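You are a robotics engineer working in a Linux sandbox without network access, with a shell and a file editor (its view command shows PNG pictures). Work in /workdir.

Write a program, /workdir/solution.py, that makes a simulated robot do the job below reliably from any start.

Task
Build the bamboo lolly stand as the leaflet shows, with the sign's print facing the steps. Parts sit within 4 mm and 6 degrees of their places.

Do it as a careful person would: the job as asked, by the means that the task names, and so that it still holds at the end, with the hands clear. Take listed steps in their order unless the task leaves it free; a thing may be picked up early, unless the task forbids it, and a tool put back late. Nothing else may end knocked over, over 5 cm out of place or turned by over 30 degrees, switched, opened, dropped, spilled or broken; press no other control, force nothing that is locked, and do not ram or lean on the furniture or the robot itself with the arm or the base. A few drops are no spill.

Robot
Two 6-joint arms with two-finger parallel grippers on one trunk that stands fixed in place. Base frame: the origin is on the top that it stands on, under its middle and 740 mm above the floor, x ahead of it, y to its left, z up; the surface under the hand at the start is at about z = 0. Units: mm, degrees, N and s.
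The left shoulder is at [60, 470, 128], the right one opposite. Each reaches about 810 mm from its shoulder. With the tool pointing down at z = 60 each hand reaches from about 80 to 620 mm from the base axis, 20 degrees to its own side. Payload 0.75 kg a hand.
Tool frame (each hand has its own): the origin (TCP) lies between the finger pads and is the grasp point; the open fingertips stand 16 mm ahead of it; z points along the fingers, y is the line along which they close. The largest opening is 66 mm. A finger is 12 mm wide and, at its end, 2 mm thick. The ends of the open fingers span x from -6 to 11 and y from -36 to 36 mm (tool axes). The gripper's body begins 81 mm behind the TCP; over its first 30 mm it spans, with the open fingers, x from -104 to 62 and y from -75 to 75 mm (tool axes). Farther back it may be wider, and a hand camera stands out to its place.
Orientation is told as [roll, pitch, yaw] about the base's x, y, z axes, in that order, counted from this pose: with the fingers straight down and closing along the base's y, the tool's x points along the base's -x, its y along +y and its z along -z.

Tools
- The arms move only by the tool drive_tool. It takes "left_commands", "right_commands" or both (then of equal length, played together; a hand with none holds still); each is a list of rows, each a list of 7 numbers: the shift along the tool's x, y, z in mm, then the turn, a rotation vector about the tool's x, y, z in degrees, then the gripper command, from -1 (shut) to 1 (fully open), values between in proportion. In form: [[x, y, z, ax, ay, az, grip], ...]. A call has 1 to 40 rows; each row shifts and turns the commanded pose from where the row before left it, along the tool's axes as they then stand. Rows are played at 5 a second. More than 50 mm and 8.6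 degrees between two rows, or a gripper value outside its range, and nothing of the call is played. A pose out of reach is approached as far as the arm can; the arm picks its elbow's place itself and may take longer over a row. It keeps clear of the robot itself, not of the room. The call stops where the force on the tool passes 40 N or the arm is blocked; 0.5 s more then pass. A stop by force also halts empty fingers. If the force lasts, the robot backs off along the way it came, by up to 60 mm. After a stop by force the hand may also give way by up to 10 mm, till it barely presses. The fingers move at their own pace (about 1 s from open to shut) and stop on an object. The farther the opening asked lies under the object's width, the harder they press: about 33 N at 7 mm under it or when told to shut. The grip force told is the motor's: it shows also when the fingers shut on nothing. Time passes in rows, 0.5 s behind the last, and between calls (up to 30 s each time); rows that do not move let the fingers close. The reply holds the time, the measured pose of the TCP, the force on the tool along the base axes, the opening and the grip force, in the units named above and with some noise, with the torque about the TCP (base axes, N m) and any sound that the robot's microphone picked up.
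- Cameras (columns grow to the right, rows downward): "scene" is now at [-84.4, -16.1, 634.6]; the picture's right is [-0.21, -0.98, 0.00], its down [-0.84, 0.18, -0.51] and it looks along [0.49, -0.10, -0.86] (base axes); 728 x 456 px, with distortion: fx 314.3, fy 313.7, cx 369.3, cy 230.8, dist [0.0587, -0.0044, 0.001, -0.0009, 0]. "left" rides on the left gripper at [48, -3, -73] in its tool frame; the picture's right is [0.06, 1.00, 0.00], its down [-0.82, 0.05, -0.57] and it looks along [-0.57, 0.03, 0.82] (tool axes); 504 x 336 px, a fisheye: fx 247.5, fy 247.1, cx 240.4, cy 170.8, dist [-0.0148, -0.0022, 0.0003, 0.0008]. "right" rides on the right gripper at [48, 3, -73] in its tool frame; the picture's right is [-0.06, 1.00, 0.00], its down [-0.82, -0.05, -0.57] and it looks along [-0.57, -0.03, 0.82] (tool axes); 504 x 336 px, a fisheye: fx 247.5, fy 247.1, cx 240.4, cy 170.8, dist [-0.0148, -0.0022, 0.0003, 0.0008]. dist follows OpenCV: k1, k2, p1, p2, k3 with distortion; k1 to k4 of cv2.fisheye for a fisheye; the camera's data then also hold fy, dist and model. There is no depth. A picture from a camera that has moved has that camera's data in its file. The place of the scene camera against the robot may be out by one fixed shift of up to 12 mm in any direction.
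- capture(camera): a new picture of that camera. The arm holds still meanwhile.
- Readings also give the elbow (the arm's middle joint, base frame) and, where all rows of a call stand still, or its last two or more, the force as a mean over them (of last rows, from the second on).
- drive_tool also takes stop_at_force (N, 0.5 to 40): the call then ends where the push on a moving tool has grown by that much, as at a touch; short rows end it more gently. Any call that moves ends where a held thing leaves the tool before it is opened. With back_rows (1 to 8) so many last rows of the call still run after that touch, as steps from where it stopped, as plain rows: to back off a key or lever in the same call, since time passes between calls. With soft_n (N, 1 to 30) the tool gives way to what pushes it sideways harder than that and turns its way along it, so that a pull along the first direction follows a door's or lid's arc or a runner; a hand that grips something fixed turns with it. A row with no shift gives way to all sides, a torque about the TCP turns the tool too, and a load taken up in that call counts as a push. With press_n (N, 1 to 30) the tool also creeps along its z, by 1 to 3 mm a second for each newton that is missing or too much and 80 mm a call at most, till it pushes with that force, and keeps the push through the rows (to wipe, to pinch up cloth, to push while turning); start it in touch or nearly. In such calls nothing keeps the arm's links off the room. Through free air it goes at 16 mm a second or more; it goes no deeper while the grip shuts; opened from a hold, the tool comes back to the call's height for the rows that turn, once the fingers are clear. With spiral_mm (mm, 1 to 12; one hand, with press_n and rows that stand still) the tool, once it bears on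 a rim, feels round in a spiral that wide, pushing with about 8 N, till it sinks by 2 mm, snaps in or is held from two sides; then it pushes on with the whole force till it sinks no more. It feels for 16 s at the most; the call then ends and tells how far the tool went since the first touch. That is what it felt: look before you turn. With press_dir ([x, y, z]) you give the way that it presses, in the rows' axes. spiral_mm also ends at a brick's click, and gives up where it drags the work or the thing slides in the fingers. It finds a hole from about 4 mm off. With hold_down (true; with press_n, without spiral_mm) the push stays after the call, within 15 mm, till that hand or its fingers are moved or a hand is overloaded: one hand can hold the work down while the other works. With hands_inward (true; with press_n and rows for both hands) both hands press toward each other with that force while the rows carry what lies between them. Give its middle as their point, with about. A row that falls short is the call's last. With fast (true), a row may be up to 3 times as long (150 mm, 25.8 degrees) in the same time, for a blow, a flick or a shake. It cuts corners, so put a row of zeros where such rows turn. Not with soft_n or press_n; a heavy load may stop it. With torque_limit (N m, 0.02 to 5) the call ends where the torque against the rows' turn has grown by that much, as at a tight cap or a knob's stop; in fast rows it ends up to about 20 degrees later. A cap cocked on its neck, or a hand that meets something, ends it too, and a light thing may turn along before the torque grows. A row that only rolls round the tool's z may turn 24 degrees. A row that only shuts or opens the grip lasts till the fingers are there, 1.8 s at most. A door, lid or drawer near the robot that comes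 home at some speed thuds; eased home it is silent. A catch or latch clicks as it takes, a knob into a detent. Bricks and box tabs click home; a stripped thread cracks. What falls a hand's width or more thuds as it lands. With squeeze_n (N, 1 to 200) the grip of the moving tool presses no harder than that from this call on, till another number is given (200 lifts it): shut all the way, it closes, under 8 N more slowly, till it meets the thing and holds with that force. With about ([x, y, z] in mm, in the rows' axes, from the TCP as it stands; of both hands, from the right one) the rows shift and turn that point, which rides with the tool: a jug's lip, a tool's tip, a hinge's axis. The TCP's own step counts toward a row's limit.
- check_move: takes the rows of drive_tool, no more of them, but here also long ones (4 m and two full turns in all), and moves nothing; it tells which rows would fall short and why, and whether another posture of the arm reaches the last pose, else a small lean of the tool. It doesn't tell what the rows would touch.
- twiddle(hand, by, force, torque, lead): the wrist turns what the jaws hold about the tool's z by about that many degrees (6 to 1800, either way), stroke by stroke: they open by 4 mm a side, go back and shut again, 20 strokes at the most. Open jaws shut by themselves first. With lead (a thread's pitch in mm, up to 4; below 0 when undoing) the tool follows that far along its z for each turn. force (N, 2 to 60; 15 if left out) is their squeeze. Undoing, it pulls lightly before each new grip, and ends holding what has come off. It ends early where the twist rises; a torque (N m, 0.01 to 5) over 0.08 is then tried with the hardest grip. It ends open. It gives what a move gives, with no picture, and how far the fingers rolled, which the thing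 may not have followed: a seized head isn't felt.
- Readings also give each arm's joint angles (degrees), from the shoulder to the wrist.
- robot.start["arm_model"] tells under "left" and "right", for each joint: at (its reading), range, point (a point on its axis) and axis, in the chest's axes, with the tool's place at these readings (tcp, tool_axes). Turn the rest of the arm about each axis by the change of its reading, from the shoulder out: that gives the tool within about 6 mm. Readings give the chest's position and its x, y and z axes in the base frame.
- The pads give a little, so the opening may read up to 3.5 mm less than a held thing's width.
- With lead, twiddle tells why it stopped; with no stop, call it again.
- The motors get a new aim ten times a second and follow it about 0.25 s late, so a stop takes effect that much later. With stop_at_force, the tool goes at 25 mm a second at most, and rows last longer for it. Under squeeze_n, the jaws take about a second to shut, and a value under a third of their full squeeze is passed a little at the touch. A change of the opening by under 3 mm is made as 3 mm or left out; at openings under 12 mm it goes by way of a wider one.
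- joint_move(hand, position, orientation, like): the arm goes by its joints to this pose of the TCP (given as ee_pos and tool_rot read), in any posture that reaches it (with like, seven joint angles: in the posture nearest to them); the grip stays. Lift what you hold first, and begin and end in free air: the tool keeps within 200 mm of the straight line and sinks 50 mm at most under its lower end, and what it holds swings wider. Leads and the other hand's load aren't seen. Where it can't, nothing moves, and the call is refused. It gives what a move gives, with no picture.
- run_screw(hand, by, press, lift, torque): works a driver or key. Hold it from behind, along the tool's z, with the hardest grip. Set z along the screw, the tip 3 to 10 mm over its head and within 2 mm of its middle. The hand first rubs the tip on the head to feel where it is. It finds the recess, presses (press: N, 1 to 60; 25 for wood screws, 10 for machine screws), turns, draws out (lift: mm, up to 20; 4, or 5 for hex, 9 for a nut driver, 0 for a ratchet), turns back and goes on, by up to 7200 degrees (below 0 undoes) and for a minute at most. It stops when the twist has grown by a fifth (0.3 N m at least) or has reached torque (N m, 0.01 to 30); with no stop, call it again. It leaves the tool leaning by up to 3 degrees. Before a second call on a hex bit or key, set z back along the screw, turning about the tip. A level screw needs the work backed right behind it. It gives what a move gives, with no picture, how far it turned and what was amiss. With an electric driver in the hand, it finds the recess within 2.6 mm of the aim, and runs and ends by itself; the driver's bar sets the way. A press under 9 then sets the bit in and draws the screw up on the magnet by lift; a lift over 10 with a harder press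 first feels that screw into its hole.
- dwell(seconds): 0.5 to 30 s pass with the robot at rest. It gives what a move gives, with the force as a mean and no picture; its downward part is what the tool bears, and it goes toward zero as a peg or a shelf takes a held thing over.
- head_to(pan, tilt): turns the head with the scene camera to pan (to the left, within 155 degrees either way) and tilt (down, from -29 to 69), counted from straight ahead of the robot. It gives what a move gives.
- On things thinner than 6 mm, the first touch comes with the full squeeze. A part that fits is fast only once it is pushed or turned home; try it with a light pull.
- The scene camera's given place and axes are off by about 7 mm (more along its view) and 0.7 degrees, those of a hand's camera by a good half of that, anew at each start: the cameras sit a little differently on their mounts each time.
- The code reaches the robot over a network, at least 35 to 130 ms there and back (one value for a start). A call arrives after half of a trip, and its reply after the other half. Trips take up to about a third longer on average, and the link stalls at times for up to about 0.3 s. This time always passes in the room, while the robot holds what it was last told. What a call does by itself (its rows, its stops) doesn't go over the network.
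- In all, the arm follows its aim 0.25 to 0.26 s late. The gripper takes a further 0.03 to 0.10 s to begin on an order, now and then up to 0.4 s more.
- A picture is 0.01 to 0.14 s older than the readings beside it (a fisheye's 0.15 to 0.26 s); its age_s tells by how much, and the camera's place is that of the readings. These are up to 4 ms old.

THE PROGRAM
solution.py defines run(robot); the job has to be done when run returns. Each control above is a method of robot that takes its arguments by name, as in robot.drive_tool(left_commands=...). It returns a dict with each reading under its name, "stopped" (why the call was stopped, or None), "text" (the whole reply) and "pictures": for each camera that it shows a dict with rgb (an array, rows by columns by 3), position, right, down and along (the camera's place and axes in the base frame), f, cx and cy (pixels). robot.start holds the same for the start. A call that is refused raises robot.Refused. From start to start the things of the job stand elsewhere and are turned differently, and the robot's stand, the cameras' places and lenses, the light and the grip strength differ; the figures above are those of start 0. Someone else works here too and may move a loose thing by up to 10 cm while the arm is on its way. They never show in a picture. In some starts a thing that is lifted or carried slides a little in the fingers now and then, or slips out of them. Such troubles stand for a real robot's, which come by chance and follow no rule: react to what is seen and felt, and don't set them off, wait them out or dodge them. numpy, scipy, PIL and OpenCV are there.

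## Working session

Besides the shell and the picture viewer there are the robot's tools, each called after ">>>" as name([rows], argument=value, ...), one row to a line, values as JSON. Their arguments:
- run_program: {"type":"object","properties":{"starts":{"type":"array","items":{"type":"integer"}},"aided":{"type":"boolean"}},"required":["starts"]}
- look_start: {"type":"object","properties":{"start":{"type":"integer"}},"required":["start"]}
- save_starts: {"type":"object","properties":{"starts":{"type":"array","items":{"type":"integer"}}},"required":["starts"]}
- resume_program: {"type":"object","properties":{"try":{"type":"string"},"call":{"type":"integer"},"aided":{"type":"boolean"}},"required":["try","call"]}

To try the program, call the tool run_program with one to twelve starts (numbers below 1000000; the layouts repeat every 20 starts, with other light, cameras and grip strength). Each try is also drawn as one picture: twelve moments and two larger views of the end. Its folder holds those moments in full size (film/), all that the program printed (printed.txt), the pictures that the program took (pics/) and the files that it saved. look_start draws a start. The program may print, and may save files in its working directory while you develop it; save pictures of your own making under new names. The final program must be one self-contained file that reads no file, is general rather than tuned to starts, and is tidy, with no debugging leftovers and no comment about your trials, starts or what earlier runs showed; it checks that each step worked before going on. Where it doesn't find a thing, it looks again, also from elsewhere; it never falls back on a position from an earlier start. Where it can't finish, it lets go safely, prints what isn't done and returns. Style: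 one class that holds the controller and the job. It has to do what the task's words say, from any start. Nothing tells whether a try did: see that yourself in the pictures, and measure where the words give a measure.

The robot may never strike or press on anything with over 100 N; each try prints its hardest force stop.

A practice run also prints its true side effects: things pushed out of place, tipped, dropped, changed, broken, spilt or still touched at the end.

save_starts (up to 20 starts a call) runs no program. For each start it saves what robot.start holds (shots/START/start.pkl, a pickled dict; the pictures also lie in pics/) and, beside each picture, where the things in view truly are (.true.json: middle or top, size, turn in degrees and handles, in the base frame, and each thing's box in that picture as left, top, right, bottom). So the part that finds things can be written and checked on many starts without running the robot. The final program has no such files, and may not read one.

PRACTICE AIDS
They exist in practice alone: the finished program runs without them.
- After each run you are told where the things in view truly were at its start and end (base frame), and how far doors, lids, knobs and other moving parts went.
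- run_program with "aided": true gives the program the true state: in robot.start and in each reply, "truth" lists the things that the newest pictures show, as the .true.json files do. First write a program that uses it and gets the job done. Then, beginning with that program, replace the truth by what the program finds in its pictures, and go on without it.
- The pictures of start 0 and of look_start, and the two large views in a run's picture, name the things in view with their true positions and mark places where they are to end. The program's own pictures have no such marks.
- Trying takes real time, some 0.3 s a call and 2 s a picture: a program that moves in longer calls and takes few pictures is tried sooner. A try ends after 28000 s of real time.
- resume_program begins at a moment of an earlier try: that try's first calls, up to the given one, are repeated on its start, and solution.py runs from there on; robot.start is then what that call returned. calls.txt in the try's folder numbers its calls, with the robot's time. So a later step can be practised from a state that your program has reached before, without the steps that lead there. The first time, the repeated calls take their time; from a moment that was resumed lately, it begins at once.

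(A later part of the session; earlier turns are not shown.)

```bash
cd /workdir; ls; ls src dev; wc -l src/*; cat build.sh
```

```text
__pycache__
build.sh
dev
final.py
pics
runs
shots
solution.py
src
start0
dev:
cal0.pkl
dbg.py
drop.py
e2.py
e3.py
e4.py
e5.py
e5c.py
e6.py
e6b.py
e7.py
e8.py
ed.py
ev.py
exp_base.py
f1.pkl
f2.pkl
fr.npy
ims.pkl
k1.py
kin0.py
lag.py
lg.sh
m1.png
m2.png
mont.py
mv.py
o1.txt
o2.txt
ov.py
ov0.png
ov12.png
ov16.png
ov4.png
ov8.png
res0.pkl
res1.pkl
res29.pkl
sg.npy
show.py
src_ctx3
t1.py
t10.py
t11.py
t11b.py
t12.py
t13.py
t14.py
t15.py
t16.py
t17.py
t18.py
t19.py
t2.py
t20.py
t21.py
t22.py
t23.py
t24.py
t25.py
t26.py
t27.py
t28.py
t29.py
t3.py
t30.py
t31.py
t4.py
t5.py
t6.py
t7.py
t8.py
t9.py
tr.py
view.py
vis0.py
vis1.py
wrap.py

src:
a_head.py
b_state.py
c_vision.py
d_search.py
e_motion.py
f_plan.py
g_job.py
  381 src/a_head.py
  184 src/b_state.py
  259 src/c_vision.py
  218 src/d_search.py
  183 src/e_motion.py
  169 src/f_plan.py
  248 src/g_job.py
 1642 total
#!/bin/bash
cd /workdir; cat src/*.py > final.py
if [ "$1" = final ]; then cp final.py solution.py; else
(cat final.py; echo "TRACED='hunt pick pass_over put_in set_down withdraw work'.split()"; cat dev/wrap.py; [ -n "$1" ] && cat $1) > solution.py; fi
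python3 -m py_compile solution.py && wc -l final.py
```

```bash
cd /workdir; cat src/a_head.py src/b_state.py src/c_vision.py
```

```text
"""Builds the bamboo lolly stand: sides, rails, poles and sign go onto the base in the leaflet's order.

Models of the things are fitted to the edges in the pictures of all three cameras. One Kalman filter
holds the places of the things and the errors of the arms and the cameras. Each part is picked up,
passed to the other hand if need be, and put in while the free hand watches.

Lengths are in mm, angles in radians, poses are 4 x 4 matrices.
"""
from itertools import islice
from types import SimpleNamespace as Record

import cv2
import numpy as np
from scipy.linalg import block_diag
from scipy.ndimage import gaussian_filter1d
from scipy.spatial.transform import Rotation

DEG = np.pi / 180
X, Y, Z = range(3)

# Materials. The first five have a colour: log(r / g), log(b / g) and log brightness, against the table's.
TABLE, WOOD, BLUE, CANE, DARK, HOLE, ROBOT, PAPER, ROOM = range(9)
COLOUR = np.array([[0, 0, 0], [.45, -.22, -.55], [-.33, .1, -.6], [.17, -.7, -.1], [.03, -.05, -1.6]])
COLOUR_SPREAD = np.array([[.05, .06, .35], [.16, .12, .45], [.12, .1, .5], [.09, .3, .5], [.07, .09, .4]])

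# The stand.
BASE_TOP = 24
SIDE_X, SIDE_Y, SIDE_FLOOR = 85, -18.4, 8
STEP_LENGTH, STEP_HEIGHTS, TENON = 37.63, (40, 65, 90), 13.5
POLE_X, POLE_Y, POLE_FLOOR, POLE_LENGTH = 100, 64, 8, 150
SIGN_HEIGHT, PEG = 59, 13


def shift(x=0., y=0., z=0.):
    pose = np.eye(4)
    pose[:3, 3] = x, y, z
    return pose


def turn(axis, angle):
    pose = np.eye(4)
    i, j = (axis + 1) % 3, (axis + 2) % 3
    pose[i, i] = pose[j, j] = np.cos(angle)
    pose[j, i] = np.sin(angle)
    pose[i, j] = -pose[j, i]
    return pose


def inverse(pose):
    back = np.eye(4)
    back[:3, :3] = pose[:3, :3].T
    back[:3, 3] = -pose[:3, 3] @ pose[:3, :3]
    return back


def motion(vector):
    """The pose of a shift followed by a rotation vector."""
    pose = shift(*vector[:3])
    pose[:3, :3] = cv2.Rodrigues(np.array(vector[3:], float))[0]
    return pose


def vector_of(pose):
    return np.r_[pose[:3, 3], Rotation.from_matrix(pose[:3, :3]).as_rotvec()]


def carry(pose, points):
    return points @ pose[:3, :3].T + pose[:3, 3]


def adjoint(pose):
    """Turns a small motion in the pose's own axes into one about the world's origin."""
    x, y, z = pose[:3, 3]
    result = np.zeros((6, 6))
    result[:3, :3] = result[3:, 3:] = pose[:3, :3]
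    result[:3, 3:] = np.array([[0, -z, y], [z, 0, -x], [-y, x, 0]]) @ pose[:3, :3]
    return result


def unit(vectors):
    return vectors / (np.linalg.norm(vectors, axis=-1, keepdims=True) + 1e-12)


def spread(across, up, tilt, yaw):
    """Standard deviations of a pose, from mm and degrees."""
    return np.array([across, across, up, tilt * DEG, tilt * DEG, yaw * DEG])


PLAY = spread(.7, .7, .2, .2)  # what no calibration explains of a hand's pose
CRANK = np.arctan2(59.55, 300)  # the elbow's offset from the upper arm
RIM = np.cos(57 * DEG)  # the lenses show nothing farther from their axes
PRINT = -.75  # log(b / g) is lower on the sign's yellow print, and higher on its bare back
FITS = .45  # the share of its edges that a picture has to show of a thing
SAG, SAG_RATE = np.array([[0, -.3, 0, -.04, -.04, 0], [0, -.213, -.17, -.5, -.22, 0]]) * DEG  # the rates are per N m
FRICTION, FRICTION_RATE = np.array([[.08, .5, .05, .06, .1, .1], [0, .117, .15, 0, 0, 0]]) * DEG
GAZES = (0, 58), (14, 50), (-14, 50)  # the head's pan and tilt, in degrees
ROUNDS = 14  # how often the job is taken up again after trouble
OPEN = 66
STAND_OFF = 55  # how far a hand stays back from a grasp before and after it


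def rectangle(x0, x1, y0, y1, radius=0):
    corners = np.array([[x1 - radius, y1 - radius], [x0 + radius, y1 - radius],
                        [x0 + radius, y0 + radius], [x1 - radius, y0 + radius]], float)
    if not radius:
        return corners
    angles = (90 * np.arange(4)[:, None] + np.linspace(0, 90, 4)) * DEG
    return (corners[:, None] + radius * np.dstack([np.cos(angles), np.sin(angles)])).reshape(-1, 2)


def oblong(x, y, length, width, radius=0):
    return rectangle(x - length / 2, x + length / 2, y - width / 2, y + width / 2, radius)


def circle(x, y, radius, count=20):
    angles = np.arange(count) * 2 * np.pi / count
    return np.c_[x + radius * np.cos(angles), y + radius * np.sin(angles)]


def prism(material, foot, z0, z1, head=None, pose=np.eye(4)):
    """A convex solid between two outlines. Each edge has its two ends and the normals of its two faces."""
    head = foot if head is None else head
    count = len(foot)
    low = carry(pose, np.c_[foot, np.full(count, z0)])
    high = carry(pose, np.c_[head, np.full(count, z1)])
    up = np.tile(pose[:3, 2], (count, 1))
    sides = unit(np.cross(np.roll(low, -1, 0) - low, high - low))
    normals = np.vstack([sides, up[:1], -up[:1]])
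    planes = np.c_[normals, (normals * np.vstack([low, high[:1], low[:1]])).sum(1)]
    edges = [np.stack([high, np.roll(high, -1, 0), sides, up], 1)]
    if material != HOLE:
        edges += [np.stack([low, np.roll(low, -1, 0), sides, -up], 1),
                  np.stack([low, high, sides, np.roll(sides, 1, 0)], 1)]
    corners = np.vstack([low, high])
    middle = (corners.min(0) + corners.max(0)) / 2
    solid = Record(material=material, planes=planes, edges=np.concatenate(edges), corners=corners,
                   middle=middle, radius=np.linalg.norm(corners - middle, axis=1).max())
    (x0, y0), (x1, y1) = foot.min(0), foot.max(0)
    solid.hull = solid if count == 4 else prism(material, rectangle(x0, x1, y0, y1), z0, z1, pose=pose)
    return solid


def opening(outline, z, pose=np.eye(4)):
    """A hole, as the dark patch that it makes in a face."""
    return prism(HOLE, outline, z - 1, z + .02, pose=pose)


def shape(*solids):
    """Solids that move as one, with the planes and points that serve to keep clear of them."""
    hulls = [solid.hull for solid in solids if solid.material != HOLE]
    points = np.vstack([np.linspace(a, b, int(np.linalg.norm(b - a) / 9) + 2)
                        for hull in hulls for a, b in hull.edges[:, :2]])
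    points = np.unique(points.round(1), axis=0)
    middle = (points.min(0) + points.max(0)) / 2
    return Record(solids=solids, corners=np.vstack([hull.corners for hull in hulls]), edges=np.concatenate([solid.edges for solid in solids]),
                  planes=np.stack([hull.planes for hull in hulls]), points=points,
                  middle=middle, radius=np.linalg.norm(points - middle, axis=1).max())


def either_way_up(height):
    """The two poses in which a thing of this height fills the same space."""
    return np.eye(4), shift(z=height) @ turn(X, np.pi)


def side_solids():
    for step, height in enumerate(STEP_HEIGHTS):
        y = (step - 1) * STEP_LENGTH
        tenon = oblong(0, y, 11.7, 11.7)
        yield prism(CANE, oblong(0, y, 11.7, STEP_LENGTH), 0, height - .2)
        yield prism(CANE, tenon, height - .3, height + 9.4)
        yield prism(CANE, tenon, height + 9.4, height + TENON - .2, oblong(0, y, 7, 7))


def rail_solids():
    yield prism(CANE, oblong(0, 0, 230, 32, 5), 0, 8.6)
    for face in either_way_up(8.6):
        yield from (opening(oblong(x, 0, 13.2, 13.2), 8.6, face) for x in (-SIDE_X, SIDE_X))
        yield from (opening(oblong(x, 0, 11.3, 3.1), 8.6, face) for x in (-52, 0, 52))


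def box(material, x0, x1, y0, y1, z0, z1):
    return prism(material, rectangle(x0, x1, y0, y1), z0, z1)


LEAFLET_FACE = turn(X, 62 * DEG)
SHAPES = {
    'base': shape(prism(WOOD, oblong(0, 0, 260, 170, 8), 0, BASE_TOP),
                  *[opening(oblong(s * SIDE_X, SIDE_Y, 12.9, 114.15), BASE_TOP) for s in (-1, 1)],
                  *[opening(circle(s * POLE_X, POLE_Y, 9.55), BASE_TOP) for s in (-1, 1)]),
    'pole board': shape(prism(BLUE, oblong(0, 0, 250, 220, 8), 0, 16)),
    'rail board': shape(box(BLUE, -130, 130, -115, 115, 0, 6.5), box(BLUE, -116.5, 116.5, 83, 107.5, 6, 24),
                        *[box(BLUE, x - 5, x + 5, -107, 59.8, 6, 18) for x in (-60, 60)]),
    'leaflet': shape(prism(PAPER, rectangle(-210, 210, 0, 300), -60, 0, pose=LEAFLET_FACE)),
    'side': shape(*side_solids()),
    'rail': shape(*rail_solids()),
    'pole': shape(prism(CANE, circle(0, 0, 8.9), 0, POLE_LENGTH),
                  *[opening(circle(0, 0, 5.2, 12), POLE_LENGTH, end) for end in either_way_up(POLE_LENGTH)]),
    'sign': shape(box(CANE, -115, 115, -5.8, 5.8, 0, SIGN_HEIGHT),
                  *[prism(CANE, circle(x, 0, 4, 12), -PEG, 0) for x in (-POLE_X, POLE_X)]),
    'fingertip': shape(prism(DARK, rectangle(-10.1, 15.2, 1.9, 12.9), -14, 16, rectangle(-1.2, 8.65, -.1, 1.9))),
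    'finger': shape(prism(ROBOT, rectangle(-28, 31, 5, 30), -48, -14, rectangle(-12, 16, 1.9, 14.5)),
                    box(ROBOT, -27, 30, 5, 31, -79, -48)),
    'gripper': shape(box(ROBOT, -32, 32, -76, 76, -103, -79), box(ROBOT, 32, 62, -12, 12, -95, -72),
                     box(ROBOT, -117, -35, -32, 32, -137, -96), box(ROBOT, -42, 32, -36, 36, -140, -100),
                     box(ROBOT, -50, 50, -50, 50, -225, -137)),
    'forearm': shape(box(ROBOT, -30, 325, -36, 36, -36, 36)),
    'upper arm': shape(box(ROBOT, -40, 90, -48, 48, 0, 330)),
    'arm foot': shape(prism(ROBOT, circle(0, 0, 105, 8), -128, -95), box(ROBOT, -62, 62, -62, 62, -95, 30)),
    'post': shape(prism(ROBOT, rectangle(-45, 45, -45, 45), 0, 420, rectangle(-150, -60, -45, 45))),
}

# Where the parts wait on their boards.
KIT = [('side', 'pole board', shift(x, -35.1, 5)) for x in (50, -50)] + \
      [('rail', 'rail board', shift(0, y, 18)) for y in (-88, -26, 36)] + \
      [('pole', 'pole board', shift(x, 72, 5)) for x in (50, -50)] + \
      [('sign', 'rail board', shift(0, 95.5, 24))]

# The leaflet's pictures and the white between them: middle, width and height.
LEAFLET_PICTURES = ((-148, 193, 44, 20), (-50, 180, 46, 16), (50, 190, 46, 36), (148, 180, 46, 22),
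                    (-150, 40, 40, 20), (-20, 55, 56, 42), (126, 68, 120, 76))
LEAFLET_BLANKS = (-100, 143, 180, 8), (100, 135, 180, 20), (-95, 80, 14, 80), (47, 80, 8, 80), (0, 275, 380, 16)


def grasps(width, points, leans, pose=np.eye(4), cost=0., backs=(0,)):
    """Grasps that come down the z of a pose and close along its y, leaning about it, with the hand either way round.

    Each point comes with a cost of its own. Backs tell how far the hand stays short of it, to spare what lies below.
    """
    return [Record(pose=shift(*point) @ pose @ turn(Y, lean * DEG) @ turn(X, np.pi) @ turn(Z, roll) @ shift(-back / 4, 0, -back),
                   width=width, cost=cost + extra + (lean / 70) ** 2 + (back / 8) ** 2)
            for *point, extra in points for lean in leans for roll in (0, np.pi) for back in backs]


def flat_grasps(width, points, pose):
    """Grasps with the very fingertips, for a part that lies on one face or the other."""
    return [grasp for face in (0, np.pi) for grasp in grasps(width, points, LEANS[2:-2], pose @ turn(Y, face), 1, (8, 11, 13))]


# For each kind of part: how deep it goes in, how far off it may be before that, the turns that leave it alike,
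# the ways in which it may rest, and its grasps.
LEANS = range(-60, 61, 15)
HALF_TURN = turn(Z, np.pi)
PARTS = {
    'side': Record(
        depth=BASE_TOP - SIDE_FLOOR, leeway=1.2, alike=[np.eye(4)], rests=[turn(Y, angle * DEG) for angle in (0, 90, -90)],
        grasps=grasps(11.7, [(0, 8, 52, 0), (0, 37, 70, .3), (0, -6, 52, .3), (0, 40, 52, .5)], LEANS, turn(Z, np.pi / 2))
        + grasps(11.7, [(0, -30, 22, .2), (0, 36, 30, 0)], range(-105, 106, 30), turn(Z, np.pi / 2) @ turn(Y, np.pi), 1)
        + flat_grasps(STEP_LENGTH, [(0, STEP_LENGTH, 83, 0)], turn(Y, np.pi / 2))
        + flat_grasps(53.3, [(0, -STEP_LENGTH, 26.6, 0)], turn(X, np.pi / 2) @ turn(Y, np.pi / 2))),
    'rail': Record(
        depth=TENON, leeway=1.5, rests=[np.eye(4), turn(X, np.pi / 2)],
        alike=[half @ over for half in (np.eye(4), HALF_TURN) for over in either_way_up(8.6)],
        grasps=grasps(32, [(x, 0, 4.3, (x / 40) ** 2) for x in (0, -25, 25, -50, 50)], LEANS, cost=-.4, backs=(5, 9.5, 13.5))
        + grasps(8.6, [(x, -3, 4.3, abs(x) / 50) for x in (0, -50, 50)], LEANS[::2], turn(X, np.pi / 2), 1.5)),
    'pole': Record(
        depth=BASE_TOP - POLE_FLOOR, leeway=1.2, rests=[np.eye(4), turn(Y, np.pi / 2)],
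        alike=[over @ turn(Z, angle * DEG) for over in either_way_up(POLE_LENGTH) for angle in range(0, 360, 20)],
        grasps=grasps(17.8, [(0, 0, 135, .4), (0, 0, 110, 0), (0, 0, 80, .1), (0, 0, 40, .6)], range(15, 121, 15), backs=(0, 9.5))),
    'sign': Record(
        depth=PEG, leeway=1, alike=[np.eye(4)], rests=[turn(X, angle * DEG) for angle in (0, 90, -90, 180)],
        grasps=grasps(11.6, [(x, 0, 40, (x / 45) ** 2) for x in (0, -30, 30, -60, 60)], LEANS)
        + grasps(11.6, [(x, 0, 20, abs(x) / 50) for x in (0, -50, 50)], LEANS[::2], turn(Y, np.pi), 1)
        + flat_grasps(SIGN_HEIGHT, [(x, 0, SIGN_HEIGHT / 2, abs(x) / 50) for x in (0, -45, 45)], turn(X, np.pi / 2))),
}


def project(lens, points):
    """Pixels of points in a camera's axes."""
    x, y, z = np.moveaxis(points, -1, 0)
    k = lens['dist']
    if lens['model'] == 'fisheye':
        radius = np.hypot(x, y) + 1e-9
        angle = np.arctan2(radius, z)
        a2 = np.minimum(angle ** 2, 2.5)
        scale = angle * (1 + a2 * (k[0] + a2 * (k[1] + a2 * (k[2] + a2 * k[3])))) / radius
        u, v = x * scale, y * scale
    else:
        x, y = x / np.maximum(z, 1), y / np.maximum(z, 1)
        r2 = np.minimum(x * x + y * y, 4)
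        scale = 1 + r2 * (k[0] + r2 * (k[1] + r2 * k[4]))
        u = x * scale + 2 * k[2] * x * y + k[3] * (r2 + 2 * x * x)
        v = y * scale + k[2] * (r2 + 2 * y * y) + 2 * k[3] * x * y
    return np.stack([lens['f'] * u + lens['cx'], lens['fy'] * v + lens['cy']], -1)


def sight_lines(lens, pixels):
    """Unit directions of pixels in a camera's axes."""
    flat = (pixels - [lens['cx'], lens['cy']]) / [lens['f'], lens['fy']]
    k = lens['dist']
    if lens['model'] != 'fisheye':
        flat = cv2.undistortPoints(flat[:, None], np.eye(3), np.array(k, float))[:, 0]
        return unit(np.c_[flat, np.ones(len(flat))])
    angle = seen = np.linalg.norm(flat, axis=1)
    for _ in range(4):
        a2 = np.minimum(angle ** 2, 2.5)
        angle = seen / (1 + a2 * (k[0] + a2 * (k[1] + a2 * (k[2] + a2 * k[3]))))
    return np.c_[unit(flat) * np.sin(angle)[:, None], np.cos(angle)]


def sample(image, pixels):
    """Values of an image of up to four channels at a two-dimensional array of pixels."""
    return cv2.remap(image, pixels.astype(np.float32), None, cv2.INTER_LINEAR)


def cast(bodies, camera, lines):
    """What sight lines meet first: distance, material, normal and the number of the body."""
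    slope = lines @ camera[2, :3]
    distance = np.where(slope < -.01, -camera[2, 3] / np.minimum(slope, -.01), 1e5)
    ground = carry(camera, lines * distance[:, None])
    material = np.where((abs(ground[:, X] - 300) < 350) & (abs(ground[:, Y]) < 620), TABLE, ROOM)
    normal = np.tile([0, 0, 1.], (len(lines), 1))
< truncated lines 312-580 >
...(picture, pixels))[1]
        seen = tones[pixels[:, 1], pixels[:, 0]]
        usable = (material <= BLUE) & (seen[:, 2] > np.log(45))
        if usable.sum() < 30:
            usable, material = seen[:, 2] >= np.median(seen[:, 2]), np.full_like(material, TABLE)
        offsets = seen[usable] - COLOUR[material[usable]]
        white = np.median(offsets, 0)
        for width in .15, .08, .05, .05:
            weights = np.exp(-.5 * (((offsets - white) / [width, width, 6 * width]) ** 2).sum(1)) + 1e-9
            weights *= np.where(material[usable] == TABLE, 3, 1)
            white = weights @ offsets / weights.sum()
        view.tones = tones - white.astype(np.float32)
        odds = np.dstack([np.exp(-.5 * (((view.tones - colour) / deviation) ** 2).sum(-1)) / deviation.prod()
                          for colour, deviation in zip(COLOUR.astype(np.float32), COLOUR_SPREAD.astype(np.float32))])
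        view.chances = np.ascontiguousarray(odds[..., WOOD:] / (odds.sum(-1, keepdims=True) + .3))
        return view

    def outline(self, view, things):
        """Points on those edges of the things that should show clearly, with their normals in the picture.

        A normal points out of the thing or, at the rim of a hole and at a crease, to the brighter side.
        """
        bodies, camera, lens = self.all_bodies(), self.pose(view.frame), view.lens
        located = [(thing.kind, self.pose(thing), np.eye(4)) for thing in things if hasattr(thing, 'kind')]
        owners = list(range(len(located)))
        for number, thing in enumerate(things):
            if not hasattr(thing, 'kind'):
                located += [(kind, self.pose(thing), jaw) for kind, jaw in self.hand_bodies(np.eye(4), view.arm.width)[:2]]
                owners += [number, number]
        found = []
        for owner, (kind, pose, offset) in zip(owners, located):
            local, edges = inverse(camera) @ pose @ offset, SHAPES[kind].edges
            facing = (edges[:, 2:] * (inverse(local)[:3, 3] - edges[:, :1])).sum(-1) > 0
            sharp = (edges[:, 2] * edges[:, 3]).sum(1) < .5
            edges = edges[(facing[:, 0] != facing[:, 1]) | (facing.all(1) & sharp)]
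            track = project(lens, carry(local, np.linspace(edges[:, 0], edges[:, 1], 3)))
            counts = np.clip(np.linalg.norm(np.diff(track, axis=0), axis=2).sum(0) / 4 + .7, 0, 80).astype(int)
            shares = (np.arange(counts.sum()) - np.repeat(counts.cumsum() - counts, counts) + .5) / np.repeat(counts, counts)
            starts, ends = np.repeat(edges[:, 0], counts, 0), np.repeat(edges[:, 1], counts, 0)
            points = starts + (ends - starts) * shares[:, None]
            found.append((np.full(len(points), owner), carry(offset, points), carry(local, points),
                          carry(local, points + .05 * unit(ends - starts))))
        owner, point, seen, ahead = map(np.concatenate, zip(*found))
        pixel = project(lens, seen)
        marks = Record(owner=owner, point=point, seen=seen, pixel=pixel,
                       normal=unit(project(lens, ahead) - pixel)[:, ::-1] * [-1, 1])
        size = np.array(lens['rgb'].shape[1::-1])
        marks = only(marks, (pixel > 4).all(1) & (pixel < size - 5).all(1) & (unit(seen)[:, Z] > RIM))
        if not len(marks.owner):
            return marks
        beside = [sight_lines(lens, marks.pixel + step * marks.normal) for step in (-2.4, -.4, .4, 2.4)]
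        distance, material, normal, _ = cast(bodies, camera, np.vstack([unit(marks.seen)] + beside))
        distance, material, rise = (rows.reshape(5, -1) for rows in (distance, material, normal[:, Z]))
        depth = np.linalg.norm(marks.seen, axis=1)
        crease, rim = material[2] == material[3], (material[2:4] == HOLE).any(0)
        flat = (abs(rise[[1, 4]] - rise[2:4]) < .5) | np.isin(material[2:4], (DARK, BLUE))
        even = ((material[[1, 4]] == material[2:4]) & flat).all(0) & (material[1:] != ROBOT).all(0)
        shaded = (abs(rise[2] - rise[3]) > .6) & np.isin(material[2], (WOOD, CANE))
        own = np.array([SHAPES[getattr(thing, 'kind', 'fingertip')].solids[0].material for thing in things])[marks.owner]
        flip = np.where(crease, rise[2] > rise[3], np.where(rim, material[3] == HOLE, material[3] == own))
        marks.normal[flip] *= -1
        marks.material, marks.darker = own, crease | rim
        marks.plain = np.where(crease | (np.isin(material[2:4], (DARK, PAPER)).any(0) & (own != DARK)), .35, 1)
        shows = (material[2:4] == own).any(0) & (distance[0] > depth - .6)
        return only(marks, shows & even & (shaded | ~crease))

    @staticmethod
    def profiles(view, marks, reach):
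        """Along each mark's normal, in half pixels: how well an edge of the right sort lies there, and the slope."""
        steps = np.arange(-2 * reach - 5, 2 * reach + 6) / 2
        pixels = marks.pixel[:, None] + steps[:, None] * marks.normal[:, None]
        colours = sample(view.image, pixels)
        chance = sample(view.chances, pixels)[np.arange(len(pixels)), :, marks.material - WOOD]
        slope = np.linalg.norm(colours[:, 6:-4] - colours[:, 4:-6], axis=2)
        inside, outside = colours[:, :-10].sum(2), colours[:, 10:].sum(2)
        darkening = np.clip((outside - inside) / (outside + inside + 24) / .1, 0, 1) * chance[:, 10:] ** .5
        parting = np.maximum(chance[:, :-10] - chance[:, 10:], 0) ** .5
        return np.where(marks.darker[:, None], darkening, parting) * slope / (slope + 3), slope

    def linearise(self, view, things, marks):
        """Where the marks now fall, and how they move along their normals with each thing and with the errors."""
        camera, camera_jacobian = self.locate(view.frame)
        located = [self.locate(thing) for thing in things]
        poses = np.array([pose for pose, _ in located])[marks.owner]
        world = np.einsum('nij,nj->ni', poses[:, :3, :3], marks.point) + poses[:, :3, 3]
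        seen = carry(inverse(camera), world)
        pixel = project(view.lens, seen)
        gradient = ((project(view.lens, seen + .01 * np.eye(3)[:, None]) - pixel) * marks.normal).sum(2).T / .01
        gradient = gradient @ camera[:3, :3].T
        screws = np.c_[gradient, np.cross(world, gradient)]
        rates = np.zeros((len(world), len(self.error)))
        for number, (_, jacobian) in enumerate(located):
            rates[marks.owner == number] = screws[marks.owner == number] @ (jacobian - camera_jacobian)
        return pixel, screws, rates

    def align(self, view, things):
        """Searches along the most doubtful ways in which the picture may differ from what is expected."""
        values, axes = np.linalg.eigh(self.covariance)
        root = axes * np.sqrt(np.maximum(values, 0))
        for share in 1, .5, .2:
            marks = self.outline(view, things)
            if len(marks.owner) < 15:
                return
            weights = np.bincount(marks.owner)[marks.owner] ** -.5
            rates = self.linearise(view, things, marks)[2] @ root * share
            doubt = np.linalg.norm(rates, axis=1)
            if np.percentile(doubt, 97) < 1.3:
                return
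            modes = np.linalg.eigh(rates.T @ (rates * weights[:, None] ** 2))[1][:, -8:]
            reach = int(min(3 * doubt.max() + 4, 60))
            fits = self.profiles(view, marks, reach)[0]
            moves, rows = 2 * rates @ modes, np.arange(len(fits))
            mean, scatter = np.zeros(8), np.eye(8)
            for blur in np.geomspace(max(reach / 5, 2), 1.2, 7):
                soft = gaussian_filter1d(fits, 2 * blur, axis=1, mode='constant') * (1 + blur / 2)
                tries = np.vstack([mean, self.random.multivariate_normal(mean, scatter, 500)])
                columns = np.clip(tries @ moves.T + 2 * reach + .5, 0, 4 * reach).astype(int)
                scores = soft[rows, columns] @ weights / weights.sum() - .003 * (tries ** 2).sum(1)
                best = tries[np.argsort(-scores)[:30]]
                mean, scatter = best[:10].mean(0), 1.2 * np.cov(best.T) + .002 * np.eye(8)
            self.error = self.error + root @ modes @ mean * share

    @staticmethod
    def trust(marks):
        """The weight of each mark. Marks of one thing share their errors, so many count no more than thirty."""
        marks.noise = np.hypot(.3, .15 * np.linalg.norm(marks.screws[:, :3], axis=1))
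        return np.minimum(1, 30 / np.bincount(marks.owner)[marks.owner]) / marks.noise ** 2

    def refine(self, view, things, prior):
        """Draws the marks onto the nearest fitting edges. Gives the marks and the information gained."""
        for reach in 5, 3, 2:
            marks = self.outline(view, things)
            if len(marks.owner) < 8:
                return None, 0 * self.covariance
            fits, slope = self.profiles(view, marks, reach)
            steps = np.arange(1 - 2 * reach, 2 * reach) / 2
            before, middle, after = slope[:, :-2], slope[:, 1:-1], slope[:, 2:]
            fits = fits[:, 1:-1] * ((middle >= before) & (middle > after))
            best = np.arange(len(fits)), (fits * middle ** .3 * np.exp(-.8 * (steps / reach) ** 2)).argmax(1)
            fine = (after - before)[best] / np.maximum(2 * middle - before - after, 1e-3)[best] / 4
            marks.fit = np.where(fits[best] > .25, fits[best], 0)
            marks.edge = marks.pixel + (steps[best[1]] + np.clip(fine, -.3, .3))[:, None] * marks.normal
            for round_ in range(3):
                pixel, marks.screws, rates = self.linearise(view, things, marks)
                marks.miss = ((pixel - marks.edge) * marks.normal).sum(1)
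                weights = self.trust(marks) * marks.fit
                weights /= (1 + (marks.miss / np.maximum(1.5 * marks.noise, reach / (2 + round_))) ** 2) ** 2
                information = rates.T @ (rates * weights[:, None])
                pull = information @ (self.error - prior) - rates.T @ (weights * marks.miss)
                self.error = prior + self.covariance @ np.linalg.solve(
                    np.eye(len(prior)) + information @ self.covariance, pull)
        return marks, information

    @staticmethod
    def judge(count, marks):
        """For each thing the share of its marks that met an edge, with its worst direction in mind, and their number.

        Edges that are often faint are missed less. The verdict is None where too little shows.
        """
        verdicts = []
        for number in range(count):
            own = only(marks, marks.owner == number) if marks else None
            if own is None or len(own.owner) < 14:
                verdicts.append(None)
                continue
            met = (own.fit > 0) & (abs(own.miss) < 2.5 * own.noise)
            counted, angles = np.where(met, 1, own.plain), np.arange(6) * np.pi / 6
            share, weights = met.sum() / counted.sum(), (own.normal @ [np.cos(angles), np.sin(angles)]) ** 4
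            worst = ((met @ weights + 5 * share) / (counted @ weights + 5)).min()
            verdicts.append(((share + worst) / 2, counted.sum()))
        return verdicts

    def absorb(self, view, things):
        """Corrects the filter by a picture, leaving out things that don't fit it. Gives how well each one fits."""
        things = list(things) + ([view.arm.tool] if view.arm and view.arm.part is None else [])
        prior, verdicts = self.error.copy(), dict.fromkeys(map(id, things))
        while things:
            self.align(view, things)
            marks, information = self.refine(view, things, prior)
            shares = self.judge(len(things), marks)
            verdicts.update(zip(map(id, things), shares))
            view.marks = marks
            fitting = [thing for thing, share in zip(things, shares) if share is None or share[0] > FITS]
            if len(fitting) == len(things):
                self.covariance = self.informed(information)
                break
            things, self.error = fitting, prior.copy()
        return verdicts

    def informed(self, information):
        covariance = np.linalg.solve(np.eye(len(self.error)) + self.covariance @ information, self.covariance)
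        return (covariance + covariance.T) / 2

    def capture(self, eyes):
        """Pictures of the cameras on these arms, with the robot at rest; None stands for the head."""
        self.note(self.robot.dwell(seconds=.5))
        names = [arm.name if arm else 'scene' for arm in eyes]
        pictures = [self.robot.capture(camera=name)['pictures'][name] for name in names]
        return [self.develop(picture, arm) for picture, arm in zip(pictures, eyes)]

    def study(self, views, things):
        """Takes in pictures, and notes for each thing how well it fitted those that show it."""
        things = [thing for thing in things if thing.kind != 'leaflet']
        verdicts = [self.absorb(view, things) for view in views]
        for thing in things:
            thing.fits = [each[id(thing)] for each in verdicts if each[id(thing)] is not None]

    def fit(self, thing, caution=0.):
        """How well a thing and its load fitted the last pictures; None if they show too little of it.

        Caution takes off what a few marks may have met by chance.
        """
        shares, counts = np.reshape([each for member in self.family(thing) for each in member.fits], (-1, 2)).T
        return shares @ counts / counts.sum() - caution / np.sqrt(counts.sum()) if counts.sum() > 28 else None

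    def look(self, eyes, needed=()):
        """Looks with these cameras, and makes sure that the needed things are where they are thought to be."""
        views = self.capture(eyes)
        self.study(views, self.present())
        for thing in needed:
            self.follow(thing, views)
            if thing.lost:
                raise LookupError(f'the {thing.kind} is not where it was')
            if thing.kind == 'sign' and self.read_sign(views):
                raise LookupError('the sign is another way round')
        return views

    def follow(self, thing, views):
        """A thing that fits badly is followed if it has shifted a little or slid in the fingers, and else counts as lost."""
        fit = self.fit(thing)
        if fit is None or fit > FITS + .22:
            return
        before = thing.parent, thing.local, self.error.copy(), self.covariance.copy()
        enough = max(FITS + .15, fit + .1) if fit > FITS or self.holder(thing) else FITS + .3
        if self.holder(thing):
            thing.lost = True
            slides = [shift(z=-drop) @ self.pose(thing) for drop in (10, 20, 30, 40)]
            self.search(thing, views, self.guesses(thing, views) + slides)
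        else:
            self.loosen(thing, spread(5, 5, 7, 7) if thing.kind in PARTS else spread(8, 0, 0, 4))
            self.study(views, self.family(thing))
        if thing.lost or (self.fit(thing) or 0) < enough:
            thing.parent, thing.local, self.error, self.covariance = before
            thing.lost = fit < FITS
```

```bash
cd /workdir; sed -n 305,381p src/a_head.py; cat src/b_state.py; sed -n 1,18p src/c_vision.py
```

```text
def cast(bodies, camera, lines):
    """What sight lines meet first: distance, material, normal and the number of the body."""
    slope = lines @ camera[2, :3]
    distance = np.where(slope < -.01, -camera[2, 3] / np.minimum(slope, -.01), 1e5)
    ground = carry(camera, lines * distance[:, None])
    material = np.where((abs(ground[:, X] - 300) < 350) & (abs(ground[:, Y]) < 620), TABLE, ROOM)
    normal = np.tile([0, 0, 1.], (len(lines), 1))
    number = np.full(len(lines), -1)

    def passing(ball, origin, directions):
        offset = ball.middle - origin
        room = offset @ offset - ball.radius ** 2
        return np.flatnonzero(directions @ offset > (np.sqrt(room) if room > 0 else -np.inf))

    for index, (kind, pose) in enumerate(bodies):
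        local = inverse(pose) @ camera
        origin, directions = local[:3, 3], lines @ local[:3, :3].T
        near = passing(SHAPES[kind], origin, directions)
        for solid in SHAPES[kind].solids if len(near) else ():
            rays = near[passing(solid, origin, directions[near])]
            rate = directions[rays] @ solid.planes[:, :3].T + 1e-12
            meets = (solid.planes[:, 3] - solid.planes[:, :3] @ origin) / rate
            entries = np.where(rate < 0, meets, -1e9)
            entry = entries.max(1)
            hit = (entry < np.where(rate > 0, meets, 1e9).min(1)) & (entry > 0) & (entry < distance[rays])
            rays = rays[hit]
            distance[rays], material[rays], number[rays] = entry[hit], solid.material, index
            normal[rays] = solid.planes[entries[hit].argmax(1), :3] @ pose[:3, :3].T
    return distance, material, normal, number


def clearance(movers, obstacles, enough):
    """The least gap between two lists of (kind, pose), as far as it is less than enough."""
    def gap(target, points):
        return (target.planes[..., :3] @ points.T - target.planes[..., 3:]).max(1).min()

    least = enough
    middles = np.array([middle_of(*obstacle) for obstacle in obstacles]).reshape(-1, 3)
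    radii = np.array([SHAPES[kind].radius for kind, _ in obstacles])
    for kind, pose in movers:
        one = SHAPES[kind]
        for index in np.flatnonzero(np.linalg.norm(middles - middle_of(kind, pose), axis=1) < radii + one.radius + least):
            other_kind, other_pose = obstacles[index]
            other, relative = SHAPES[other_kind], inverse(other_pose) @ pose
            own_foot = (kind, other_kind) == ('upper arm', 'arm foot')
            if not own_foot and gap(other, carry(relative, one.middle[None])) < one.radius + least:
                least = min(least, gap(other, carry(relative, one.points)), gap(one, carry(inverse(relative), other.points)))
    return least


def lowest(bodies):
    return min(carry(pose, SHAPES[kind].corners)[:, Z].min() for kind, pose in bodies)


def middle_of(kind, pose):
    return carry(pose, SHAPES[kind].middle)


def between(start, end, share):
    """A pose on the straight way from one pose to another."""
    return start @ motion(vector_of(inverse(start) @ end) * share)


def aimed(eye, target, roll):
    """The pose of a camera that looks at a point."""
    along = unit(target - eye)
    right = unit(np.cross(along, [0, 0, 1]))
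    pose = shift(*eye)
    pose[:3, :3] = np.c_[right, np.cross(along, right), along]
    return pose @ turn(Z, roll)


def only(record, keep):
    """The chosen rows of a record of arrays."""
    return Record(**{name: rows[keep] for name, rows in vars(record).items()})


class StandBuilder:
    """The controller and the job."""

    def __init__(self, robot):
        self.robot = robot
        self.random = np.random.default_rng(0)
        self.error = np.zeros(0)
        self.covariance = np.zeros((0, 0))
        self.head = self.add_frame(None, np.eye(4), spread(9, 10, .8, .8))
        self.arms = [self.add_arm(name) for name in ('left', 'right')]
        self.gaze = None
        self.print_read = False
        self.setbacks = np.zeros((0, 4, 4))
        self.things = []
        self.carriers = {kind: self.add_thing(kind) for kind in ('base', 'pole board', 'rail board', 'leaflet')}
        self.base = self.carriers['base']
        self.parts = [self.add_thing(kind, self.carriers[board], pose, spread(.5, .3, .3, .3)) for kind, board, pose in KIT]
        self.note(robot.start)

    # ---- What is known: a tree of frames, each with six errors in one Kalman filter ----

    def add_frame(self, parent, local, deviations, **more):
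        count = len(self.error)
        self.error = np.r_[self.error, np.zeros(6)]
        self.covariance = block_diag(self.covariance, np.diag(np.square(deviations)))
        return Record(rows=slice(count, count + 6), parent=parent, local=local, **more)

    def add_arm(self, name):
        start = self.robot.start
        model = start['arm_model'][name]
        _, shoulder, _, elbow, _, wrist, _ = np.array(model['point'])
        arm = Record(name=name, shoulder=shoulder + start['chest position'], upper=np.linalg.norm(elbow - shoulder),
                     fore=np.linalg.norm(wrist - elbow), hand=np.linalg.norm(model['tcp'] - wrist),
                     limits=np.delete(model['range'], 2, 0) * DEG, joints=None, aim=None, opening=OPEN,
                     bias=np.zeros(6), part=None, lens=start['pictures'][name])
        arm.mount = self.add_frame(None, shift(*arm.shoulder), spread(3, 2, .1, .1))
        arm.links = self.add_frame(arm.mount, None, np.array([1.5, 1.2, 1.2, 2.5, 2.5, 2.5]) * DEG, arm=arm)
        arm.tool = self.add_frame(arm.links, np.eye(4), PLAY)
        eye = inverse(self.read_pose(start, name)) @ self.camera_pose(arm.lens)
        arm.eye = self.add_frame(arm.tool, eye, spread(3, 8, .4, .4))
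        return arm

    def add_thing(self, kind, parent=None, local=shift(z=-2000), deviations=np.zeros(6)):
        thing = self.add_frame(parent, local, deviations, kind=kind, lost=parent is None, fits=[], place=None, done=False)
        self.things.append(thing)
        return thing

    def locate(self, frame):
        """The pose of a frame, and how it moves with the filter's errors."""
        if frame is None:
            return np.eye(4), np.zeros((6, len(self.error)))
        pose, jacobian = self.locate(frame.parent)
        if frame.local is None:
            tool, axes, pivots, _ = self.forward(frame.arm, frame.arm.joints + self.error[frame.rows])
            jacobian[:, frame.rows] = adjoint(pose) @ np.c_[np.cross(pivots, axes), axes].T
            return pose @ tool, jacobian
        pose = pose @ self.local(frame)
        jacobian[:, frame.rows] = adjoint(pose)
        return pose, jacobian

    def local(self, frame):
        return frame.local @ motion(self.error[frame.rows])

    def pose(self, frame):
        return self.locate(frame)[0]

    def loosen(self, frame, deviations, keep=1.):
        """Adds doubt to a frame, and keeps only a share of what was learnt about it."""
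        rows = frame.rows
        self.error[rows] *= keep
        self.covariance[rows] *= keep
        self.covariance[:, rows] *= keep
        self.covariance[rows, rows] += np.diag(np.square(deviations))

    def put(self, thing, parent, local, deviations):
        """Starts a thing afresh at a pose in a parent's axes."""
        thing.parent, thing.local, thing.lost = parent, local, False
        self.loosen(thing, deviations, keep=0)

    def attach(self, thing, parent):
        """Lets a thing move with another parent from now on."""
        pose, jacobian = self.locate(thing)
        parent_pose, parent_jacobian = self.locate(parent)
        change = np.eye(len(self.error))
        change[thing.rows] = adjoint(inverse(pose)) @ (jacobian - parent_jacobian)
        self.covariance = change @ self.covariance @ change.T
        self.error[thing.rows] = 0
        thing.parent, thing.local = parent, inverse(parent_pose) @ pose

    # ---- Kinematics ----

    @staticmethod
    def read_pose(reply, name):
        pose = shift(*reply[name + '_ee_pos'])
        pose[:3, :3] = Rotation.from_euler('xyz', reply[name + '_tool_rot'], degrees=True).as_matrix()
        return pose @ turn(Y, np.pi)

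    @staticmethod
    def camera_pose(picture):
        pose = shift(*picture['position'])
        pose[:3, :3] = Rotation.from_matrix(np.c_[picture['right'], picture['down'], picture['along']]).as_matrix()
        return pose

    @staticmethod
    def forward(arm, joints):
        """Seen from the shoulder: the tool, the joints' axes and pivots, and the two long links."""
        waist = turn(Z, joints[0])
        upper = waist @ turn(Y, joints[1])
        elbow = upper @ shift(arm.upper * np.sin(CRANK), 0, arm.upper * np.cos(CRANK))
        fore = elbow @ turn(Y, joints[2] - np.pi / 2) @ turn(X, joints[3])
        wrist = fore @ shift(arm.fore) @ turn(Y, joints[4])
        tool = wrist @ shift(arm.hand) @ turn(X, joints[5]) @ turn(Y, np.pi / 2)
        links = (waist, Z), (upper, Y), (elbow, Y), (fore, X), (wrist, Y), (wrist, X)
        return (tool, np.array([link[:3, axis] for link, axis in links]),
                np.array([link[:3, 3] for link, _ in links]), (upper, fore))

    @staticmethod
    def backward(arm, tool):
        """The joints for a tool pose seen from the shoulder; out of reach, those of the stretched arm."""
        wrist = tool[:3, 3] - arm.hand * tool[:3, Z]
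        reach = np.linalg.norm(wrist)
        rise, waist = np.arcsin(wrist[Z] / reach), np.arctan2(wrist[Y], wrist[X])
        at_shoulder, at_wrist = (np.arccos(np.clip((a * a + reach * reach - b * b) / (2 * a * reach), -1, 1))
                                 for a, b in ((arm.upper, arm.fore), (arm.fore, arm.upper)))
        shoulder, dip = np.pi / 2 - rise - at_shoulder - CRANK, at_wrist - rise
        hand = turn(Y, -dip) @ turn(Z, -waist) @ tool @ turn(Y, -np.pi / 2)
        return np.array([waist, shoulder, dip - shoulder + np.pi / 2, np.arctan2(hand[1, 0], -hand[2, 0]),
                         np.arccos(np.clip(hand[0, 0], -1, 1)), np.arctan2(hand[0, 1], hand[0, 2])])

    def joints_for(self, arm, tool):
        """The joint readings at which the tool truly has this pose."""
        wanted = inverse(self.local(arm.mount)) @ tool @ inverse(self.local(arm.tool))
        return self.backward(arm, wanted) - self.error[arm.links.rows]

    def arm_bodies(self, arm, joints=None, width=None):
        """The arm as a list of (kind, pose), from the fingertips to the upper arm."""
        joints = arm.joints if joints is None else joints
        tool, _, _, links = self.forward(arm, joints + self.error[arm.links.rows])
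        mount = self.local(arm.mount)
        hand = self.hand_bodies(mount @ tool @ self.local(arm.tool), arm.width if width is None else width)
        return hand + [('forearm', mount @ links[1]), ('upper arm', mount @ links[0])]

    @staticmethod
    def hand_bodies(tool, width):
        jaws = [tool @ np.diag([1, side, 1, 1.]) @ shift(y=width / 2) for side in (1, -1)]
        return [(kind, jaw) for kind in ('fingertip', 'finger') for jaw in jaws] + [('gripper', tool)]

    def bodies(self, things):
        """These things and the robot's fixed parts, as a list of (kind, pose)."""
        fixed = [('post', np.eye(4))] + [('arm foot', shift(*arm.shoulder)) for arm in self.arms]
        return [(thing.kind, self.pose(thing)) for thing in things] + fixed

    def furniture(self, without=()):
        """What stands in the way. A lost base or board still counts where it was last seen."""
        return self.bodies(thing for thing in self.things if thing not in without and not (thing.lost and thing.kind in PARTS))

    def present(self):
        return [thing for thing in self.things if not self.missing(thing)]

    def holder(self, part):
        return next((arm for arm in self.arms if arm.part is part), None)

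    def missing(self, frame):
        return frame is not None and (getattr(frame, 'lost', False) or self.missing(frame.parent))

    def family(self, thing):
        """A thing and all that it carries."""
        return [thing] + [other for other in self.things if other.parent is thing and not other.lost]

    def note(self, reply):
        """Takes in the readings of a reply. The small play of a hand is learnt anew as the hand moves."""
        for arm in self.arms:
            joints = self.backward(arm, shift(*-arm.shoulder) @ self.read_pose(reply, arm.name))
            if arm.joints is not None:
                keep = np.exp(-abs(joints - arm.joints).sum() / (50 * DEG) - .02)
                self.loosen(arm.tool, PLAY * np.sqrt(1 - keep ** 2), keep)
            arm.joints, arm.width = joints, reply[arm.name + '_gripper_width']
        for arm in self.arms:
            if arm.part and arm.width < 4:
                part, arm.part = arm.part, None
                self.attach(part, None)
                part.lost = True
                raise LookupError(f'the {part.kind} has slipped from the fingers')

    # ---- Vision ----

    def all_bodies(self):
        return self.bodies(self.present()) + [body for arm in self.arms for body in self.arm_bodies(arm)]

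    def develop(self, picture, arm=None):
        """A picture with its white balance undone, and the chance of each material at each pixel."""
        if arm is None:
            self.head.local = self.camera_pose(picture)
        view = Record(lens=picture, arm=arm, frame=arm.eye if arm else self.head,
                      image=cv2.GaussianBlur(picture['rgb'].astype(np.float32), (0, 0), .7))
        red, green, blue = np.moveaxis(view.image + 4, -1, 0)
        tones = np.log(np.dstack([red / green, blue / green, (red + green + blue) / 3]))
        pixels = np.mgrid[5:red.shape[1]:8, 5:red.shape[0]:8].reshape(2, -1).T
        material = cast(self.all_bodies(), self.pose(view.frame), sight_lines(picture, pixels))[1]
        seen = tones[pixels[:, 1], pixels[:, 0]]
        usable = (material <= BLUE) & (seen[:, 2] > np.log(45))
        if usable.sum() < 30:
```

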